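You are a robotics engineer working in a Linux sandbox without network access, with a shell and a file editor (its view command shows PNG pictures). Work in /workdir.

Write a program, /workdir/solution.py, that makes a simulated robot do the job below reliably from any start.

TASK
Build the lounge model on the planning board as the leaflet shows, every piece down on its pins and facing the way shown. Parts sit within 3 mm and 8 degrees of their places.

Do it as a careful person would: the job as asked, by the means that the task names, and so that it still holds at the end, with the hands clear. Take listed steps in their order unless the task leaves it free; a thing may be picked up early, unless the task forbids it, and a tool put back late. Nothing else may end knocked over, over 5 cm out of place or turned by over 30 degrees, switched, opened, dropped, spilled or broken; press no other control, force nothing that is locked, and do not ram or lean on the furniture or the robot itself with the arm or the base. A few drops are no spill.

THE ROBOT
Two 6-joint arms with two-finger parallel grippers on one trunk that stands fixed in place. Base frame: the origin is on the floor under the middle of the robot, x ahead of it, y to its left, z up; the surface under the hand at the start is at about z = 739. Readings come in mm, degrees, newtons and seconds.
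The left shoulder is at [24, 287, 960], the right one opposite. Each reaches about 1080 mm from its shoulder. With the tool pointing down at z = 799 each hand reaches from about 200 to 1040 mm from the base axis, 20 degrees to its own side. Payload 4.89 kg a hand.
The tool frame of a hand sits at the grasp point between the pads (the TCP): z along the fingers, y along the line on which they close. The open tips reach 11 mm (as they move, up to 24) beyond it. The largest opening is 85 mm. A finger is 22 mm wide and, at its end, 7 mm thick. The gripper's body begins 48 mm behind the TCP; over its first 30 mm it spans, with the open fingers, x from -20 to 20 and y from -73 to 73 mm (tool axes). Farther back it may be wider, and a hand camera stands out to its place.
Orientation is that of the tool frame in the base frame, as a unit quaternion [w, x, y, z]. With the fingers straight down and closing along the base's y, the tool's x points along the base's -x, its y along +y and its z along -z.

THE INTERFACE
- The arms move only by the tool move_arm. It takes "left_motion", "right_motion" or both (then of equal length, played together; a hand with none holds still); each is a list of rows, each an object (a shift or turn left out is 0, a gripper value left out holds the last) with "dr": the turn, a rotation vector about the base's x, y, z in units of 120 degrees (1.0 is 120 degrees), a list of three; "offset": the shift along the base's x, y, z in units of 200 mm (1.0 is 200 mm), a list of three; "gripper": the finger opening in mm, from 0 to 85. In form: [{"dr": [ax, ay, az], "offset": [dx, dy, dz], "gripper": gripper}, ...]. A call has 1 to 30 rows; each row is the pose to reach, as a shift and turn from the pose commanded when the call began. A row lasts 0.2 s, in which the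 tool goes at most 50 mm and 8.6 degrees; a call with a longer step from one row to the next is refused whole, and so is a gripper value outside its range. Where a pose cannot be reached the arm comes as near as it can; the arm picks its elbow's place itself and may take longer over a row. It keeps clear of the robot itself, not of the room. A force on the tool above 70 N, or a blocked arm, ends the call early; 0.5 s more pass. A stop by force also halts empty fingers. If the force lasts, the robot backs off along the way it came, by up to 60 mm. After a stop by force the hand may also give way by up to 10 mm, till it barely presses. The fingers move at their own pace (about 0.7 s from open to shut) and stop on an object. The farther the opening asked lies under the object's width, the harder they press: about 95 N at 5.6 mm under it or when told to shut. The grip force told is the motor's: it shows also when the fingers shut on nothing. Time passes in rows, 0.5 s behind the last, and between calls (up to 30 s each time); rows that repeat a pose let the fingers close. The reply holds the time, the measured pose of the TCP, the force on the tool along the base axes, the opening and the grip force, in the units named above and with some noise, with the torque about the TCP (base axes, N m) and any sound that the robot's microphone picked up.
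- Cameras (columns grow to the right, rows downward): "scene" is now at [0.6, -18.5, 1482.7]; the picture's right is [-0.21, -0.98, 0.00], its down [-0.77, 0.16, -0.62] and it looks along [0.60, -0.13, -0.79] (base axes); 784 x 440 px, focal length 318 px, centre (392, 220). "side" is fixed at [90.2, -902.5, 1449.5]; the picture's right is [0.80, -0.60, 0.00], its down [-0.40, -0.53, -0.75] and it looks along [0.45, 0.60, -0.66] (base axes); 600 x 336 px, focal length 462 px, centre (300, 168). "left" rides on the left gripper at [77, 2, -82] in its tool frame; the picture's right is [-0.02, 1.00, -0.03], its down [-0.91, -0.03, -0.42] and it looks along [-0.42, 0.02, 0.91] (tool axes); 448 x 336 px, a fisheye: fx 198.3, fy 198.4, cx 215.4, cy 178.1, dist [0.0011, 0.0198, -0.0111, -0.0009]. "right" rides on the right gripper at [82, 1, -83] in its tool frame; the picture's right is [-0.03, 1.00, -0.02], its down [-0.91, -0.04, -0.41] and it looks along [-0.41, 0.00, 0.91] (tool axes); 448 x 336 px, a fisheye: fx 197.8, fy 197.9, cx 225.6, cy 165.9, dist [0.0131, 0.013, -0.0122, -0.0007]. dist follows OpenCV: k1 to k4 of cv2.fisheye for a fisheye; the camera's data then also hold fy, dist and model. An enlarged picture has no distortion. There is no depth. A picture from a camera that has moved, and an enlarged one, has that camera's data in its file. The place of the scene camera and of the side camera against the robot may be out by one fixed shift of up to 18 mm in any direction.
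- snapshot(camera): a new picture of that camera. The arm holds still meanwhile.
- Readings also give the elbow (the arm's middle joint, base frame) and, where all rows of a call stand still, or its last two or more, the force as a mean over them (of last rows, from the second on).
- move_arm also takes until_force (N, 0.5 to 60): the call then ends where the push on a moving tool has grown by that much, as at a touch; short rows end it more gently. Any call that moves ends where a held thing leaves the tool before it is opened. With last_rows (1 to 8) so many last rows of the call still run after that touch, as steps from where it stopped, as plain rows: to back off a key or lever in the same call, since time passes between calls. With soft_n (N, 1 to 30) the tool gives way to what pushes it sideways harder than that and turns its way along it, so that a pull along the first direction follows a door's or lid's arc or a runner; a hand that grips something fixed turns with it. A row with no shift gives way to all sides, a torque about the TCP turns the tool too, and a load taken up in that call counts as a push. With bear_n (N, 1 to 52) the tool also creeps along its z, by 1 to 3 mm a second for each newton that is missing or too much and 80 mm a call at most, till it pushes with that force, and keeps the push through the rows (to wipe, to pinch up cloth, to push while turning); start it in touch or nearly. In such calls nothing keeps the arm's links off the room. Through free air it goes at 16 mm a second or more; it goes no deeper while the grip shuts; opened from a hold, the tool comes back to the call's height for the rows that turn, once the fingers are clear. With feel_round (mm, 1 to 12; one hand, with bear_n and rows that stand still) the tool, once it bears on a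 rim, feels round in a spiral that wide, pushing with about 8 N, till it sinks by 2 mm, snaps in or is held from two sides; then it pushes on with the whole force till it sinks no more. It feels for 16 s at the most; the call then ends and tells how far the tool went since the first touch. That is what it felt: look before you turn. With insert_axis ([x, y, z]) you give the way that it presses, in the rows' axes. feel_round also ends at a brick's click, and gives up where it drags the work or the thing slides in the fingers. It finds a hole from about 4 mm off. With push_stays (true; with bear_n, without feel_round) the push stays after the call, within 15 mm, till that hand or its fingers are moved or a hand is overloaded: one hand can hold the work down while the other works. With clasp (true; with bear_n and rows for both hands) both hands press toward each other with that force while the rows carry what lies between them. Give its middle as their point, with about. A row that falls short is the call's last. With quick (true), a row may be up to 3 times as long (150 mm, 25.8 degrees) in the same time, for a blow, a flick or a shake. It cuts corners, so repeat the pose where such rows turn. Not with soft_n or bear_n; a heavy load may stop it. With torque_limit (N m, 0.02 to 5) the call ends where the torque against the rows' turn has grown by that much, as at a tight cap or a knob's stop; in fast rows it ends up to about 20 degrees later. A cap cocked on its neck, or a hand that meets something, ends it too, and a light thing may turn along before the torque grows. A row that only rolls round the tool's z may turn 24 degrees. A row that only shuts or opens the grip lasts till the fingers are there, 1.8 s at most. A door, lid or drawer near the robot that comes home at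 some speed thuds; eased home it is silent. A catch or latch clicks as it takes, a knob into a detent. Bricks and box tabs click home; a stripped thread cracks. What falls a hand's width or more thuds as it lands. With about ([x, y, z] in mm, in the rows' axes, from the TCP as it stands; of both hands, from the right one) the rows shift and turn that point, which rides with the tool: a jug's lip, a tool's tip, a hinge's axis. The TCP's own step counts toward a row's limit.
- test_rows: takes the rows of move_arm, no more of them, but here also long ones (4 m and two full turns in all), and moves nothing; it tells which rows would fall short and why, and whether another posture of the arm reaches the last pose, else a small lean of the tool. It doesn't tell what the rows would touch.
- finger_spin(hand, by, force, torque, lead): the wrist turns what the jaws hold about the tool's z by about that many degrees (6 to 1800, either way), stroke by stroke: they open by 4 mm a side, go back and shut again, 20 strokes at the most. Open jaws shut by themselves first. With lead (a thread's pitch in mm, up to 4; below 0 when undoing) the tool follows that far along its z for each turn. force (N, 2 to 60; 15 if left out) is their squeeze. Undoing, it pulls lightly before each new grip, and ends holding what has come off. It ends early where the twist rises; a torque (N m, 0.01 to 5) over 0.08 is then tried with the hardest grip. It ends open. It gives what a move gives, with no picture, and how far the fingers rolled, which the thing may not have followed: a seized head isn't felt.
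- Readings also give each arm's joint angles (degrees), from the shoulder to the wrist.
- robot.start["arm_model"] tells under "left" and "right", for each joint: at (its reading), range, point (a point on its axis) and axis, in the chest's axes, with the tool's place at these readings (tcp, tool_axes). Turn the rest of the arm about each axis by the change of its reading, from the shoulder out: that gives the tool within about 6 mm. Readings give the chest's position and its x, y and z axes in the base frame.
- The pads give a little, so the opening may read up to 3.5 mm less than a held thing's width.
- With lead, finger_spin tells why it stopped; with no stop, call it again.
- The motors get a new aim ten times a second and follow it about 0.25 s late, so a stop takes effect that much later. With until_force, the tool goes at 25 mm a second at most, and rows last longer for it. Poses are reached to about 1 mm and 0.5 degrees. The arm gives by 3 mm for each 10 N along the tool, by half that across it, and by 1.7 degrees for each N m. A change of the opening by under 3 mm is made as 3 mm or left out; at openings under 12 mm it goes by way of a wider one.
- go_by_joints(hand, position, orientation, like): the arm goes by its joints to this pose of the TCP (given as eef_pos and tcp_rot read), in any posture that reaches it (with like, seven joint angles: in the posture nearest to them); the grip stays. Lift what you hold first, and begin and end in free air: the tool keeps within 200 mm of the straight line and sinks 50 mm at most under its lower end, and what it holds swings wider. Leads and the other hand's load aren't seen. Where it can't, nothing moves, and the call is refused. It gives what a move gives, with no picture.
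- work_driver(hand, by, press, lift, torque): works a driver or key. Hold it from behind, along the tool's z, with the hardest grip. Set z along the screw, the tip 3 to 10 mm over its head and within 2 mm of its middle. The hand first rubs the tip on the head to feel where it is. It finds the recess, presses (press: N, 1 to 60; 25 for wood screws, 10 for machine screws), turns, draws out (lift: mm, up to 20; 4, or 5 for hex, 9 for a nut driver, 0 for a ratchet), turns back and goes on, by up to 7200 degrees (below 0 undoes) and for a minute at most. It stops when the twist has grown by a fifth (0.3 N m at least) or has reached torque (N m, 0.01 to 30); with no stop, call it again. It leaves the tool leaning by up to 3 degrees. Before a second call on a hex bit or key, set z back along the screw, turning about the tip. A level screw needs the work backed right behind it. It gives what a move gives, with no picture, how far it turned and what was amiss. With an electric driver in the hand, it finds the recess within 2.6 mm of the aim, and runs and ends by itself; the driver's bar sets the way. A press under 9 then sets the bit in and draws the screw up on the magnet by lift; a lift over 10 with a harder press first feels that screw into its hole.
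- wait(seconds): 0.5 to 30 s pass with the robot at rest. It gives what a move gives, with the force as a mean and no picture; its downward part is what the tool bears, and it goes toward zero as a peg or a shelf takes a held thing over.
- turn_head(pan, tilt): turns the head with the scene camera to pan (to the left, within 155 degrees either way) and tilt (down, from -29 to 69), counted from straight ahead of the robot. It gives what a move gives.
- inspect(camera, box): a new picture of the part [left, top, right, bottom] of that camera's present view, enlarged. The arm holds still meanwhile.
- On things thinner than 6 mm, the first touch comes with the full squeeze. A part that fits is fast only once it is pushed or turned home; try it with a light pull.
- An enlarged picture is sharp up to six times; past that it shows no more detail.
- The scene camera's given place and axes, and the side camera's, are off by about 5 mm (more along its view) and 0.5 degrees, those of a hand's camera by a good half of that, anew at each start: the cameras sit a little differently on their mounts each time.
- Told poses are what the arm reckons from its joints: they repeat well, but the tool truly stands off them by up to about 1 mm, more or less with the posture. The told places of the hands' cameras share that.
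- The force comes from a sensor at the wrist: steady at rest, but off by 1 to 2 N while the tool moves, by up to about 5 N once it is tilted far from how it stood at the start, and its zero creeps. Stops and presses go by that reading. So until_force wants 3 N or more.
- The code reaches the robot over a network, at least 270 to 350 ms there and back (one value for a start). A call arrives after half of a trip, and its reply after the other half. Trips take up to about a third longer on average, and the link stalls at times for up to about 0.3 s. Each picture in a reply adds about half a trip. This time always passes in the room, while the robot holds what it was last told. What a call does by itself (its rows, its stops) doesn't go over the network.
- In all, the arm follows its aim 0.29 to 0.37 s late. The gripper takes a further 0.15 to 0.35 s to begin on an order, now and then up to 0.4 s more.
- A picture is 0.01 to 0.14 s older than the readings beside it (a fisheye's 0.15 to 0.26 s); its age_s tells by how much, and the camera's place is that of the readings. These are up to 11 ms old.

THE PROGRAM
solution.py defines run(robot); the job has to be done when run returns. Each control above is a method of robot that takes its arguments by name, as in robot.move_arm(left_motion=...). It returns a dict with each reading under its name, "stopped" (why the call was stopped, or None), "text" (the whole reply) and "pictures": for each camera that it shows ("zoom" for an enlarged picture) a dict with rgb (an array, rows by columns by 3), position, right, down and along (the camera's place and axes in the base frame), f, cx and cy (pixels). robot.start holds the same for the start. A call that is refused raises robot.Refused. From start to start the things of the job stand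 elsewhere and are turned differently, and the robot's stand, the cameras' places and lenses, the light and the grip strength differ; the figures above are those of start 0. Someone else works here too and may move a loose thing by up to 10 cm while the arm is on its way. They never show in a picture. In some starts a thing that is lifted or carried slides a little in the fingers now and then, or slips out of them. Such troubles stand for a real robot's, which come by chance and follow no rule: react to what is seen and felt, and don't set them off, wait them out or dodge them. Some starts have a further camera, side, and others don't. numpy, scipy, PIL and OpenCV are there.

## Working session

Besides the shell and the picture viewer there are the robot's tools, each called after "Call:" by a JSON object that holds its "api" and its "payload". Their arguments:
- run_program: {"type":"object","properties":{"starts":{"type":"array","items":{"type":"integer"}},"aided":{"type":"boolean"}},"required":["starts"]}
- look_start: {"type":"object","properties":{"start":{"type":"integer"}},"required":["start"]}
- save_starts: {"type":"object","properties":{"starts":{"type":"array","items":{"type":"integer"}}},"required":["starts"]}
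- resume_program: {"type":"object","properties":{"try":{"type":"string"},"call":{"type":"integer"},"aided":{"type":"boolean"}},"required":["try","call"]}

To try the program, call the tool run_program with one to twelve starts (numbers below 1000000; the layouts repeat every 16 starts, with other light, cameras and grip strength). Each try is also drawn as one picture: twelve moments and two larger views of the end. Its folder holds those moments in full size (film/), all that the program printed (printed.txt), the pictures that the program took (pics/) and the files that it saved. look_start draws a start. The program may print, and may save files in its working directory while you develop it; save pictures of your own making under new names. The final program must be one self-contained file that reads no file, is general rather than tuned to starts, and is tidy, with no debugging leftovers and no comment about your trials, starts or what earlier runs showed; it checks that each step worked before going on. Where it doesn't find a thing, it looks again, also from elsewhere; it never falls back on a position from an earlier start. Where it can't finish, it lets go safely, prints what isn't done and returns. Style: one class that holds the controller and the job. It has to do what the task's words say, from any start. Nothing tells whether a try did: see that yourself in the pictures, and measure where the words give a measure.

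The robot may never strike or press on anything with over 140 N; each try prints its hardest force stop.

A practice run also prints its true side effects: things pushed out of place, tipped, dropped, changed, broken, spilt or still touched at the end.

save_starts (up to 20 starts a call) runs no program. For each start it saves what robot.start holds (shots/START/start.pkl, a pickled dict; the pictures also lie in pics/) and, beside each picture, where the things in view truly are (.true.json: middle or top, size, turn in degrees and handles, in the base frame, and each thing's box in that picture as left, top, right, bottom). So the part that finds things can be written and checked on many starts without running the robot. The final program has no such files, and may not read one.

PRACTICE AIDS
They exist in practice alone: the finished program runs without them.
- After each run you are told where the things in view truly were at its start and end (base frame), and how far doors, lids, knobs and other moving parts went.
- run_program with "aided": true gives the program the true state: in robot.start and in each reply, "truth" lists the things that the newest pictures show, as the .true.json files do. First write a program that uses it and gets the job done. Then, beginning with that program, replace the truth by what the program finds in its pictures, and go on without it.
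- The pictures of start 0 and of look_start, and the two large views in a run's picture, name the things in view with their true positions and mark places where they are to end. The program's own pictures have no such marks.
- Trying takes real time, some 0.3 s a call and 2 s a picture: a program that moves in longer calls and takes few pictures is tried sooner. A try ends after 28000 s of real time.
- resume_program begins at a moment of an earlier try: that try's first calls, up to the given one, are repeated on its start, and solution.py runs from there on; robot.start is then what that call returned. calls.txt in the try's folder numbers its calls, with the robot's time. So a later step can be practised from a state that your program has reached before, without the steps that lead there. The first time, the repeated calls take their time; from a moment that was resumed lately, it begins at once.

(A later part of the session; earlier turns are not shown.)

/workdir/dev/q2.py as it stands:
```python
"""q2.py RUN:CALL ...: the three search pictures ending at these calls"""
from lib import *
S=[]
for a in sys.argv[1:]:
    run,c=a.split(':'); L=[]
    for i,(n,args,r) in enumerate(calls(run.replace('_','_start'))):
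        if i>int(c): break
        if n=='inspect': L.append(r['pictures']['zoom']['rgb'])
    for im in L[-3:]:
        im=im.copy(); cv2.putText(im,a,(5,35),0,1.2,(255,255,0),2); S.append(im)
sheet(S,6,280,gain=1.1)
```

Call:
{"api": "run_program", "payload": {"starts": [178,179,180,181,182,183,184,185], "aided": true}}

```text
start 178: the program ran to its end; ended at 2071 s after 811 calls; force stops 0; side effects: none; picture: runs/018_start178/film.png
truly, at the start (base frame, mm): planning board middle [710.0, 52.0, 747.0], turned -79.0 degrees; model seat middle [450.0, 165.0, 746.0], turned -166.0 degrees; model backrest middle [421.0, -218.0, 743.0], turned 125.0 degrees; model seat middle [729.0, 300.0, 746.0], turned -13.0 degrees; model corner backrest middle [880.0, -281.0, 743.0], turned -147.0 degrees; model backrest middle [508.0, -87.0, 743.0], turned 2.0 degrees; model seat middle [700.0, 453.0, 746.0], turned 39.0 degrees; model backrest middle [538.0, 288.0, 743.0], turned 84.0 degrees; model table top middle [488.0, 514.0, 735.0], turned -45.0 degrees; model seat middle [499.0, 400.0, 746.0], turned -25.0 degrees; model backrest middle [769.0, -200.0, 743.0], turned -94.0 degrees; model corner seat middle [635.0, 345.0, 746.0], turned -30.0 degrees; model lamp stand middle [794.0, -136.0, 768.0], turned -121.0 degrees; model armrest middle [481.0, 36.0, 749.0], turned -98.0 degrees; model armrest middle [815.0, -297.0, 749.0], turned -115.0 degrees; model table frame middle [669.0, -350.0, 745.0], turned -88.0 degrees
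truly, at the end (base frame, mm): planning board middle [710.0, 52.0, 747.0], turned -79.0 degrees; model seat middle [716.0, 175.0, 765.0], turned 10.0 degrees; model backrest middle [713.0, 192.0, 786.0], turned -169.0 degrees; model seat middle [666.0, 166.0, 765.0], turned 10.0 degrees; model corner backrest middle [765.0, 185.0, 786.0], turned -80.0 degrees; model backrest middle [790.0, 138.0, 786.0], turned -80.0 degrees; model seat middle [773.0, 135.0, 765.0], turned -80.0 degrees; model backrest middle [800.0, 90.0, 786.0], turned 100.0 degrees; model table top middle [697.0, 83.0, 777.0], turned -80.0 degrees; model seat middle [783.0, 86.0, 765.0], turned -80.0 degrees; model backrest middle [663.0, 183.0, 786.0], turned -170.0 degrees; model corner seat middle [764.0, 185.0, 765.0], turned -80.0 degrees; model lamp stand middle [592.0, 153.0, 788.0], turned -93.0 degrees; model armrest middle [788.0, 54.0, 768.0], turned -170.0 degrees; model armrest middle [633.0, 160.0, 768.0], turned -79.0 degrees; model table frame middle [697.0, 83.0, 764.0], turned 100.0 degrees
Setback: the seat is not where it was.
MEDDLED 4 seat 50.0
Setback: the backrest does not go down on its pins.
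Setback: the seat is no longer in its place.
MEDDLED 7 corner backrest 90.0
MEDDLED 13 table top 3.5
Setback: the corner backrest is no longer in its place.
Setback: the table top is no longer in its place.
The lounge is built.
real 2148 cpu 528 calls 811

start 179: the program ran to its end; ended at 1713 s after 749 calls; force stops 0; side effects: none; picture: runs/018_start179/film.png
truly, at the start (base frame, mm): planning board middle [509.0, -134.0, 751.0], turned -2.0 degrees; model seat middle [677.0, 22.0, 749.0], turned -84.0 degrees; model backrest middle [715.0, 189.0, 747.0], turned -142.0 degrees; model seat middle [608.0, 322.0, 749.0], turned -15.0 degrees; model corner backrest middle [923.0, -368.0, 747.0], turned -108.0 degrees; model backrest middle [686.0, -282.0, 747.0], turned 14.0 degrees; model seat middle [679.0, -532.0, 749.0], turned -24.0 degrees; model backrest middle [523.0, -581.0, 747.0], turned -127.0 degrees; model table top middle [765.0, 319.0, 739.0], turned 8.0 degrees; model seat middle [640.0, 107.0, 749.0], turned -168.0 degrees; model backrest middle [638.0, -375.0, 747.0], turned 111.0 degrees; model corner seat middle [817.0, -51.0, 749.0], turned 124.0 degrees; model lamp stand middle [758.0, -32.0, 771.0], turned -7.0 degrees; model armrest middle [745.0, -373.0, 753.0], turned -121.0 degrees; model armrest middle [759.0, -183.0, 753.0], turned -166.0 degrees; model table frame middle [396.0, 220.0, 748.0], turned 0.0 degrees
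truly, at the end (base frame, mm): planning board middle [510.0, -134.0, 751.0], turned -2.0 degrees; model seat middle [392.0, -152.0, 768.0], turned 88.0 degrees; model backrest middle [444.0, -40.0, 789.0], turned 178.0 degrees; model seat middle [492.0, -59.0, 768.0], turned -1.0 degrees; model corner backrest middle [396.0, -55.0, 789.0], turned -2.0 degrees; model backrest middle [492.0, -42.0, 789.0], turned -2.0 degrees; model seat middle [444.0, -57.0, 768.0], turned -2.0 degrees; model backrest middle [375.0, -151.0, 789.0], turned 88.0 degrees; model table top middle [476.0, -140.0, 780.0], turned -2.0 degrees; model seat middle [394.0, -103.0, 768.0], turned 88.0 degrees; model backrest middle [377.0, -102.0, 789.0], turned -92.0 degrees; model corner seat middle [396.0, -55.0, 768.0], turned -2.0 degrees; model lamp stand middle [389.0, -224.0, 790.0], turned -9.0 degrees; model armrest middle [391.0, -183.0, 771.0], turned 177.0 degrees; model armrest middle [524.0, -60.0, 771.0], turned -92.0 degrees; model table frame middle [476.0, -140.0, 767.0], turned -2.0 degrees
MEDDLED 3 seat 12.0
Setback: the backrest does not go down on its pins.
Setback: the seat is no longer in its place.
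MEDDLED 11 backrest 3.5
MEDDLED 5 armrest 25.0
Setback: the armrest is no longer in its place.
Setback: the backrest is no longer in its place.
The lounge is built.
real 1635 cpu 302 calls 749

start 180: the program ran to its end; ended at 1307 s after 545 calls; force stops 0; side effects: none; picture: runs/018_start180/film.png
truly, at the start (base frame, mm): planning board middle [696.0, 39.0, 747.0], turned -165.0 degrees; model seat middle [860.0, 501.0, 746.0], turned 111.0 degrees; model backrest middle [595.0, -143.0, 743.0], turned 36.0 degrees; model seat middle [769.0, -200.0, 746.0], turned -106.0 degrees; model corner backrest middle [657.0, 292.0, 743.0], turned -111.0 degrees; model backrest middle [503.0, -131.0, 743.0], turned 171.0 degrees; model seat middle [853.0, 247.0, 746.0], turned 58.0 degrees; model backrest middle [963.0, -340.0, 743.0], turned -11.0 degrees; model table top middle [786.0, 302.0, 736.0], turned -123.0 degrees; model seat middle [700.0, 374.0, 746.0], turned 81.0 degrees; model backrest middle [608.0, -222.0, 743.0], turned 98.0 degrees; model corner seat middle [668.0, 527.0, 746.0], turned 91.0 degrees; model lamp stand middle [796.0, -125.0, 768.0], turned -55.0 degrees; model armrest middle [686.0, -368.0, 749.0], turned -173.0 degrees; model armrest middle [700.0, -132.0, 749.0], turned 49.0 degrees; model table frame middle [586.0, 380.0, 745.0], turned 85.0 degrees
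truly, at the end (base frame, mm): planning board middle [696.0, 39.0, 747.0], turned -165.0 degrees; model seat middle [736.0, -28.0, 764.0], turned -164.0 degrees; model backrest middle [787.0, -31.0, 785.0], turned 16.0 degrees; model seat middle [782.0, -15.0, 764.0], turned -164.0 degrees; model corner backrest middle [829.0, -3.0, 785.0], turned -165.0 degrees; model backrest middle [740.0, -43.0, 785.0], turned -164.0 degrees; model seat middle [803.0, 90.0, 764.0], turned -75.0 degrees; model backrest middle [818.0, 94.0, 785.0], turned 105.0 degrees; model table top middle [726.0, 55.0, 776.0], turned -164.0 degrees; model seat middle [816.0, 44.0, 764.0], turned -75.0 degrees; model backrest middle [831.0, 48.0, 785.0], turned 106.0 degrees; model corner seat middle [829.0, -2.0, 764.0], turned -165.0 degrees; model lamp stand middle [783.0, 161.0, 786.0], turned -40.0 degrees; model armrest middle [705.0, -36.0, 768.0], turned -75.0 degrees; model armrest middle [794.0, 121.0, 768.0], turned 15.0 degrees; model table frame middle [726.0, 55.0, 763.0], turned 16.0 degrees
Setback: the seat is not where it was.
MEDDLED 2 seat 3.5
MEDDLED 16 armchair 12.0
Setback: the armchair is no longer in its place.
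The lounge is built.
real 1273 cpu 233 calls 545

start 181: the program ran to its end; ended at 2117 s after 830 calls; force stops 0; side effects: none; picture: runs/018_start181/film.png
truly, at the start (base frame, mm): planning board middle [639.0, -145.0, 753.0], turned -91.0 degrees; model seat middle [488.0, 207.0, 751.0], turned -150.0 degrees; model backrest middle [412.0, -125.0, 748.0], turned -76.0 degrees; model seat middle [650.0, 190.0, 751.0], turned 24.0 degrees; model corner backrest middle [401.0, -303.0, 748.0], turned 116.0 degrees; model backrest middle [920.0, -390.0, 748.0], turned -14.0 degrees; model seat middle [819.0, 200.0, 751.0], turned 102.0 degrees; model backrest middle [533.0, -510.0, 748.0], turned -65.0 degrees; model table top middle [672.0, 394.0, 740.0], turned -123.0 degrees; model seat middle [412.0, 97.0, 751.0], turned -25.0 degrees; model backrest middle [798.0, -171.0, 748.0], turned -93.0 degrees; model corner seat middle [721.0, 62.0, 751.0], turned 89.0 degrees; model lamp stand middle [492.0, -373.0, 777.0], turned 145.0 degrees; model armrest middle [679.0, -623.0, 755.0], turned 131.0 degrees; model armrest middle [709.0, -478.0, 755.0], turned -49.0 degrees; model table frame middle [470.0, 329.0, 750.0], turned -89.0 degrees
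truly, at the end (base frame, mm): planning board middle [639.0, -145.0, 753.0], turned -91.0 degrees; model seat middle [671.0, -13.0, 773.0], turned -1.0 degrees; model backrest middle [744.0, -69.0, 796.0], turned -91.0 degrees; model seat middle [725.0, -124.0, 773.0], turned -91.0 degrees; model corner backrest middle [727.0, -14.0, 796.0], turned -91.0 degrees; model backrest middle [671.0, 6.0, 796.0], turned -1.0 degrees; model seat middle [616.0, -11.0, 773.0], turned 0.0 degrees; model backrest middle [744.0, -124.0, 796.0], turned 89.0 degrees; model table top middle [631.0, -108.0, 786.0], turned -91.0 degrees; model seat middle [726.0, -68.0, 773.0], turned -91.0 degrees; model backrest middle [616.0, 7.0, 796.0], turned 0.0 degrees; model corner seat middle [727.0, -13.0, 773.0], turned -91.0 degrees; model lamp stand middle [533.0, -10.0, 798.0], turned -173.0 degrees; model armrest middle [724.0, -160.0, 777.0], turned 179.0 degrees; model armrest middle [579.0, -11.0, 777.0], turned 89.0 degrees; model table frame middle [631.0, -108.0, 772.0], turned -91.0 degrees
MEDDLED 6 armrest 2.7
MEDDLED 5 armrest 90.0
Setback: the lamp stand does not go down on its pins.
Setback: the armrest is no longer in its place.
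Setback: the armrest is no longer in its place.
Setback: the armrest is not where it was.
Setback: the armrest is not where it was.
Setback: the armrest is not where it was.
MEDDLED 13 table top 50.0
Setback: the table top is no longer in its place.
The lounge is built.
real 2175 cpu 527 calls 830

start 182: the program ran to its end; ended at 1605 s after 610 calls; force stops 0; side effects: none; picture: runs/018_start182/film.png
truly, at the start (base frame, mm): planning board middle [625.0, -59.0, 766.0], turned -93.0 degrees; model seat middle [667.0, -490.0, 765.0], turned 70.0 degrees; model backrest middle [433.0, -471.0, 761.0], turned 8.0 degrees; model seat middle [596.0, 225.0, 765.0], turned 149.0 degrees; model corner backrest middle [564.0, -429.0, 761.0], turned 122.0 degrees; model backrest middle [390.0, 229.0, 761.0], turned -120.0 degrees; model seat middle [739.0, 181.0, 765.0], turned 106.0 degrees; model backrest middle [544.0, -535.0, 761.0], turned 130.0 degrees; model table top middle [479.0, 336.0, 753.0], turned 151.0 degrees; model seat middle [742.0, 304.0, 765.0], turned 87.0 degrees; model backrest middle [399.0, 0.0, 761.0], turned 111.0 degrees; model corner seat middle [615.0, 447.0, 765.0], turned -103.0 degrees; model lamp stand middle [424.0, -151.0, 790.0], turned 3.0 degrees; model armrest middle [725.0, -613.0, 768.0], turned -164.0 degrees; model armrest middle [557.0, -370.0, 768.0], turned 68.0 degrees; model table frame middle [304.0, 321.0, 764.0], turned -67.0 degrees
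truly, at the end (base frame, mm): planning board middle [625.0, -59.0, 766.0], turned -93.0 degrees; model seat middle [663.0, 75.0, 786.0], turned -2.0 degrees; model backrest middle [735.0, 15.0, 810.0], turned 87.0 degrees; model seat middle [716.0, 16.0, 786.0], turned -93.0 degrees; model corner backrest middle [698.0, 56.0, 810.0], turned -93.0 degrees; model backrest middle [659.0, 96.0, 822.0], turned 178.0 degrees; model seat middle [607.0, 78.0, 786.0], turned -3.0 degrees; model backrest middle [607.0, 97.0, 810.0], turned 178.0 degrees; model table top middle [619.0, -21.0, 800.0], turned 87.0 degrees; model seat middle [713.0, -40.0, 786.0], turned -94.0 degrees; model backrest middle [731.0, -41.0, 810.0], turned 87.0 degrees; model corner seat middle [719.0, 71.0, 786.0], turned -94.0 degrees; model lamp stand middle [523.0, 82.0, 812.0], turned 19.0 degrees; model armrest middle [711.0, -77.0, 790.0], turned 177.0 degrees; model armrest middle [570.0, 79.0, 790.0], turned 87.0 degrees; model table frame middle [618.0, -21.0, 785.0], turned -93.0 degrees
Setback: the armrest slipped out of the fingers.
MEDDLED 8 backrest 2.7
MEDDLED 10 backrest 3.5
MEDDLED 7 corner backrest 25.0
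Setback: the corner backrest is no longer in its place.
Giving up: the corner backrest is nowhere to be found.
Not done: corner backrest, a last look at the model.
real 1741 cpu 390 calls 610

start 183: the program ran to its end; ended at 2161 s after 840 calls; force stops 0; side effects: none; picture: runs/018_start183/film.png
truly, at the start (base frame, mm): planning board middle [600.0, -57.0, 761.0], turned 159.0 degrees; model seat middle [956.0, 387.0, 760.0], turned 80.0 degrees; model backrest middle [620.0, -279.0, 756.0], turned -171.0 degrees; model seat middle [626.0, 336.0, 760.0], turned 78.0 degrees; model corner backrest middle [793.0, -481.0, 756.0], turned -8.0 degrees; model backrest middle [497.0, -393.0, 756.0], turned 123.0 degrees; model seat middle [808.0, 159.0, 760.0], turned -151.0 degrees; model backrest middle [421.0, -319.0, 756.0], turned 8.0 degrees; model table top middle [749.0, 459.0, 749.0], turned -162.0 degrees; model seat middle [734.0, 344.0, 760.0], turned 63.0 degrees; model backrest middle [623.0, 204.0, 756.0], turned 111.0 degrees; model corner seat middle [450.0, -476.0, 760.0], turned 151.0 degrees; model lamp stand middle [864.0, -411.0, 784.0], turned -122.0 degrees; model armrest middle [846.0, -100.0, 763.0], turned 72.0 degrees; model armrest middle [545.0, -329.0, 763.0], turned 87.0 degrees; model table frame middle [750.0, -323.0, 758.0], turned 128.0 degrees
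truly, at the end (base frame, mm): planning board middle [600.0, -57.0, 761.0], turned 159.0 degrees; model seat middle [592.0, -143.0, 780.0], turned 159.0 degrees; model backrest middle [635.0, -178.0, 803.0], turned 159.0 degrees; model seat middle [730.0, -81.0, 780.0], turned -111.0 degrees; model corner backrest middle [692.0, -181.0, 803.0], turned 160.0 degrees; model backrest middle [728.0, -137.0, 803.0], turned -111.0 degrees; model seat middle [642.0, -162.0, 780.0], turned 159.0 degrees; model backrest middle [586.0, -160.0, 803.0], turned -21.0 degrees; model table top middle [638.0, -62.0, 793.0], turned 160.0 degrees; model seat middle [711.0, -130.0, 780.0], turned -111.0 degrees; model backrest middle [746.0, -87.0, 803.0], turned 69.0 degrees; model corner seat middle [692.0, -180.0, 780.0], turned 159.0 degrees; model lamp stand middle [758.0, -5.0, 805.0], turned -107.0 degrees; model armrest middle [742.0, -47.0, 784.0], turned 159.0 degrees; model armrest middle [559.0, -130.0, 784.0], turned 70.0 degrees; model table frame middle [637.0, -62.0, 779.0], turned 160.0 degrees
MEDDLED 5 armrest 2.7
Setback: the sideboard does not go down on its pins.
Setback: the armrest is no longer in its place.
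Setback: the armrest is not where it was.
Setback: the armrest is not where it was.
Setback: the armrest is not where it was.
MEDDLED 14 pouffe 2.7
MEDDLED 15 sideboard 3.5
Setback: the pouffe is no longer in its place.
Setback: the sideboard is no longer in its place.
The lounge is built.
real 2644 cpu 894 calls 840

start 184: the program ran to its end; ended at 1737 s after 683 calls; force stops 0; side effects: none; picture: runs/018_start184/film.png
truly, at the start (base frame, mm): planning board middle [854.0, -41.0, 760.0], turned -83.0 degrees; model seat middle [861.0, 393.0, 759.0], turned -92.0 degrees; model backrest middle [972.0, -234.0, 756.0], turned 51.0 degrees; model seat middle [1041.0, -291.0, 759.0], turned 24.0 degrees; model corner backrest middle [720.0, 230.0, 756.0], turned 167.0 degrees; model backrest middle [891.0, 285.0, 756.0], turned -76.0 degrees; model seat middle [668.0, 146.0, 759.0], turned 13.0 degrees; model backrest middle [650.0, -146.0, 756.0], turned -109.0 degrees; model table top middle [620.0, 377.0, 749.0], turned 83.0 degrees; model seat middle [1010.0, 350.0, 759.0], turned 168.0 degrees; model backrest middle [1039.0, -366.0, 756.0], turned -155.0 degrees; model corner seat middle [581.0, -31.0, 759.0], turned -6.0 degrees; model lamp stand middle [793.0, -323.0, 782.0], turned 141.0 degrees; model armrest middle [826.0, -281.0, 762.0], turned -175.0 degrees; model armrest middle [721.0, -355.0, 762.0], turned -88.0 degrees; model table frame middle [573.0, 58.0, 758.0], turned 9.0 degrees
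truly, at the end (base frame, mm): planning board middle [854.0, -41.0, 760.0], turned -83.0 degrees; model seat middle [929.0, -10.0, 778.0], turned -84.0 degrees; model backrest middle [864.0, 100.0, 800.0], turned 7.0 degrees; model seat middle [867.0, 83.0, 778.0], turned 7.0 degrees; model corner backrest middle [917.0, 88.0, 800.0], turned -83.0 degrees; model backrest middle [945.0, -8.0, 800.0], turned -84.0 degrees; model seat middle [923.0, 39.0, 778.0], turned -84.0 degrees; model backrest middle [940.0, 41.0, 800.0], turned -83.0 degrees; model table top middle [875.0, 7.0, 782.0], turned 97.0 degrees; model seat middle [818.0, 77.0, 778.0], turned 7.0 degrees; model backrest middle [815.0, 94.0, 800.0], turned -173.0 degrees; model corner seat middle [917.0, 88.0, 778.0], turned -83.0 degrees; model lamp stand middle [743.0, 68.0, 801.0], turned 165.0 degrees; model armrest middle [744.0, 30.0, 771.0], turned -76.0 degrees; model armrest middle [895.0, -55.0, 777.0], turned -18.0 degrees; model table frame middle [842.0, -8.0, 777.0], turned -83.0 degrees
Setback: the corner seat slipped out of the fingers.
Setback: the backrest slipped out of the fingers.
MEDDLED 5 armrest 25.0
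MEDDLED 6 armrest 25.0
MEDDLED 13 table top 25.0
Setback: the armrest is no longer in its place.
Setback: the armrest is no longer in its place.
Setback: the table top is no longer in its place.
Giving up: the table top is nowhere to be found.
Not done: armrest, armrest, table top, a last look at the model.
real 1840 cpu 424 calls 683

start 185: the program ran to its end; ended at 1474 s after 640 calls; force stops 0; side effects: none; picture: runs/018_start185/film.png
truly, at the start (base frame, mm): planning board middle [703.0, -96.0, 756.0], turned -94.0 degrees; model seat middle [514.0, 207.0, 754.0], turned -10.0 degrees; model backrest middle [853.0, -407.0, 751.0], turned 100.0 degrees; model seat middle [518.0, 386.0, 754.0], turned 167.0 degrees; model corner backrest middle [579.0, 193.0, 751.0], turned 171.0 degrees; model backrest middle [598.0, -358.0, 751.0], turned -64.0 degrees; model seat middle [896.0, 222.0, 754.0], turned 129.0 degrees; model backrest middle [348.0, -207.0, 751.0], turned -161.0 degrees; model table top middle [644.0, 399.0, 743.0], turned -107.0 degrees; model seat middle [650.0, 250.0, 754.0], turned -159.0 degrees; model backrest middle [667.0, 129.0, 751.0], turned -75.0 degrees; model corner seat middle [386.0, -137.0, 754.0], turned -120.0 degrees; model lamp stand middle [608.0, -582.0, 778.0], turned -71.0 degrees; model armrest middle [453.0, -292.0, 758.0], turned 127.0 degrees; model armrest middle [461.0, -153.0, 758.0], turned 83.0 degrees; model table frame middle [542.0, -416.0, 753.0], turned 93.0 degrees
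truly, at the end (base frame, mm): planning board middle [703.0, -96.0, 756.0], turned -94.0 degrees; model seat middle [786.0, -79.0, 774.0], turned -94.0 degrees; model backrest middle [689.0, 50.0, 797.0], turned 176.0 degrees; model seat middle [740.0, 29.0, 774.0], turned -4.0 degrees; model corner backrest middle [793.0, 27.0, 797.0], turned -94.0 degrees; model backrest middle [804.0, -80.0, 797.0], turned 86.0 degrees; model seat middle [688.0, 33.0, 774.0], turned -4.0 degrees; model backrest middle [807.0, -28.0, 797.0], turned -94.0 degrees; model table top middle [697.0, -60.0, 787.0], turned -94.0 degrees; model seat middle [789.0, -26.0, 774.0], turned -94.0 degrees; model backrest middle [741.0, 47.0, 797.0], turned -4.0 degrees; model corner seat middle [793.0, 26.0, 774.0], turned -94.0 degrees; model lamp stand middle [609.0, 39.0, 798.0], turned -2.0 degrees; model armrest middle [783.0, -114.0, 778.0], turned 176.0 degrees; model armrest middle [653.0, 36.0, 778.0], turned 86.0 degrees; model table frame middle [697.0, -60.0, 773.0], turned -94.0 degrees
MEDDLED 2 seat 3.5
Setback: the backrest is not where it was.
Setback: the backrest does not go down on its pins.
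Setback: the seat is no longer in its place.
MEDDLED 11 backrest 90.0
Setback: the backrest is no longer in its place.
The lounge is built.
real 1472 cpu 270 calls 640
```

```bash
cd /workdir/dev; export OMP_NUM_THREADS=1 OPENBLAS_NUM_THREADS=1; cp -r ../src ../bak/src_018; grep -h "search corner" ../runs/018_start182/notes.txt | head -7 | cut -c1-140;  grep -h "search table" ../runs/018_start184/notes.txt | head -8| cut -c1-140; for r in 181 183; do grep -B3 "armrest is not where" ../runs/018_start$r/notes.txt | grep "look\|CLEAR" | cut -c1-140; done; grep -h " board \[[0-9]" ../runs/018_*/notes.txt | grep -v track | cut -c40-; grep -h route ../runs/018_*/notes.txt | awk '$4>0' | tr '\n' ';'
```

```text
525 search corner backrest [719.24  71.05 810.48] 30 [708.37  72.17  38.29] tilt 5.70 q -0.67
538 search corner backrest [719.24  71.05 810.48] 30 [720.93  68.98  65.22] tilt 8.79 q 0.21
544 search corner backrest [719.24  71.05 767.97] 120 [806.82  67.98  29.18] tilt 89.65 q 0.19
550 search corner backrest [807.14  14.41 761.54] 30 [780.75  74.81  43.54] tilt 89.44 q 0.31
556 search corner backrest [785.34  56.23 761.54] 30 [805.39  83.96  12.35] tilt 97.98 q 0.27
562 search corner backrest [719.24  71.05 767.97] 120 [803.51  66.71  29.97] tilt 98.52 q 0.24
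568 search corner backrest [551.24  71.05 767.97] 120 [551.81  11.31  33.93] tilt 6.04 q 0.30
573 search table top [842.01  -7.78 790.84] 30 [852.1   -2.51  68.73] tilt 106.86 q 0.35
586 search table top [842.01  -7.78 790.84] 30 [855.35   5.72  72.75] tilt 93.12 q 0.42
592 search table top [842.01  -7.78 764.23] 120 [926.98 -51.63  37.96] tilt 82.71 q 0.36
598 search table top [926.98 -51.63 782.2 ] 30 [927.76 -61.62  43.86] tilt 93.72 q 0.27
605 search table top [1073.09  239.43  769.49] 30 [1066.53  239.39   33.38] tilt 89.75 q 0.30
611 search table top [1004.62  209.61  769.49] 30 [1015.28  209.82   19.47] tilt 39.90 q 0.33
618 search table top [842.01  -7.78 764.23] 120 [953.19 -54.48  42.39] tilt 78.55 q 0.28
624 search table top [674.01  -7.78 764.23] 120 [ 734.86 -115.48   58.05] tilt 99.67 q 0.36
530 CLEAR armrest [556.45 -13.02 770.64] tilt 63.48 0.00 right 2.76 contact 328 lean 33.49 30.00
532 look armrest [-2.35  1.46] 1.27 0.34 1.00 1.34
548 look armrest [-0.07  0.23] -0.77 0.49 1.00 1.34
550 look armrest [-6.45 -0.91] -0.83 0.39 1.34 1.69
564 CLEAR armrest [556.34 -12.97 771.24] tilt 66.38 0.00 right 6.01 contact 328 lean 36.39 30.00
566 look armrest [-4.62  0.73] -1.23 0.28 1.00 1.29
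416 look armrest [ 0.43 -0.2 ] -0.31 0.58 1.00 1.44
418 look armrest [-11.82   1.88] -1.79 0.39 1.44 1.87
434 look armrest [-0.06 -0.24] -0.49 0.66 1.00 1.48
436 look armrest [-13.25   2.07] -1.67 0.40 1.48 1.91
453 look armrest [-0.43  0.17] 0.33 0.65 1.00 1.47
455 look armrest [-12.51   1.87] -1.26 0.43 1.47 1.91
730.89 329.23 [0.82 1.   0.93 1.   0.99 0.88 1.   1.   0.99 1.   0.97 0.99 1.  ] 1.00
 730.33 316.84 [0.85 1.   0.9  1.   1.   1.   1.   1.   1.   1.   1.   0.88 1.  ] 1.00
747.97 369.78 [0.83 1.   0.87 1.   1.   1.   1.   1.   0.91 1.   0.99 0.9  1.  ] 1.00
743.28 352.74 [0.86 1.   0.92 1.   1.   0.98 1.   1.   0.93 1.   1.   0.98 1.  ] 1.00
744.23 330.26 [0.82 1.   0.86 1.   0.96 0.99 1.   1.   1.   1.   0.71 1.   1.  ] 1.00
738.52 346.34 [0.83 1.   0.89 1.   1.   0.88 1.   1.   1.   1.   0.88 0.89 1.  ] 1.00
318 route 18 0.64 0;
```

```bash
cd /workdir/dev; export OMP_NUM_THREADS=1 OPENBLAS_NUM_THREADS=1; grep -H "^[0-9]* board" ../runs/018_*/notes.txt | sed 's/.*start//; s/notes.txt//' | cut -c1-160; python3 q2.py 018_182:538 018_184:586 018_184:592 018_181:550 018_183:418 018_183:455
```

```text
178/:87 board [710.12  50.89 750.25] -79.61 730.89 329.23 [0.82 1.   0.93 1.   0.99 0.88 1.   1.   0.99 1.   0.97 0.99 1.  ] 1.00
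179/:84 board [ 508.96 -134.36  753.32] -2.39 734.51 319.87 [0.9  1.   0.9  1.   1.   0.88 1.   1.   1.   1.   1.   1.   1.  ] 1.00
180/:84 board [696.48  38.76 748.97] -164.50 730.33 316.84 [0.85 1.   0.9  1.   1.   1.   1.   1.   1.   1.   1.   0.88 1.  ] 1.00
181/:84 board [ 638.86 -145.57  755.72] -91.08 734.30 364.00 [0.83 0.98 0.91 1.   1.   0.98 0.98 1.   1.   1.   0.97 1.   1.  ] 0.98
182/:87 board [624.42 -59.55 769.72] -93.17 747.97 369.78 [0.83 1.   0.87 1.   1.   1.   1.   1.   0.91 1.   0.99 0.9  1.  ] 1.00
183/:84 board [599.97 -57.49 764.03] 159.48 743.28 352.74 [0.86 1.   0.92 1.   1.   0.98 1.   1.   0.93 1.   1.   0.98 1.  ] 1.00
184/:84 board [854.2  -40.56 763.66] -83.31 744.23 330.26 [0.82 1.   0.86 1.   0.96 0.99 1.   1.   1.   1.   0.71 1.   1.  ] 1.00
185/:84 board [702.08 -95.75 758.89] -93.97 738.52 346.34 [0.83 1.   0.89 1.   1.   0.88 1.   1.   1.   1.   0.88 0.89 1.  ] 1.00
```

View /workdir/pics/a.png

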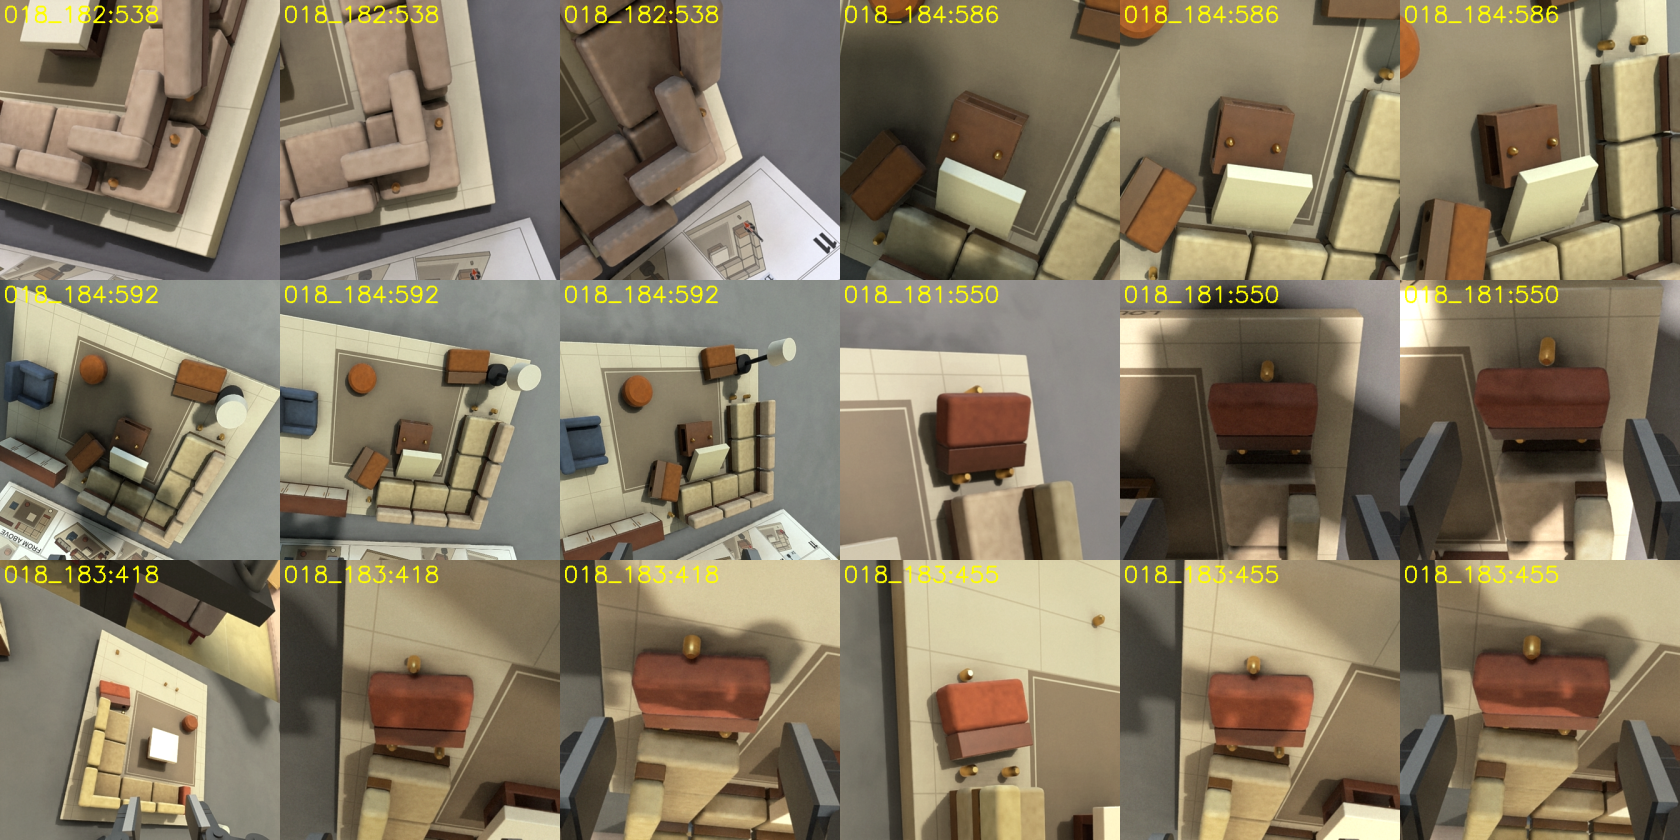

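```bash
cd /workdir; ls; ls dev src bak; wc -l src/*.py
```

```text
bak
dev
dump.py
dump2.py
mont.py
pics
runs
shots
solution.py
src
start0
bak:
src_010
src_011
src_012
src_014
src_015
src_016
src_017
src_018

dev:
base.py
build.py
cal0.py
cal006.pkl
devtail.py
dr.py
ed.py
ends.py
ld.py
lib.py
mkheld.py
mklooks.py
mkplaced.py
probe12.py
probe13.py
probe15.py
probe17.py
probe9.py
q1.py
q2.py
q3.py
rec.sh
replay.py
shape.py
sum.sh
t1.py
t10.py
t11.py
t12.py
t13.py
t14.py
t15.py
t16.py
t17.py
t18.py
t2.py
t3.py
t4.py
t5.py
t6.py
t7.py
t8.py
t9.py

src:
p1_geom.py
p2_kit.py
p3_edges.py
p4_board.py
p5_search.py
p6_arm.py
p7_plan.py
p8_job.py
  197 src/p1_geom.py
  170 src/p2_kit.py
  138 src/p3_edges.py
  148 src/p4_board.py
  199 src/p5_search.py
  157 src/p6_arm.py
  148 src/p7_plan.py
  660 src/p8_job.py
 1817 total
```

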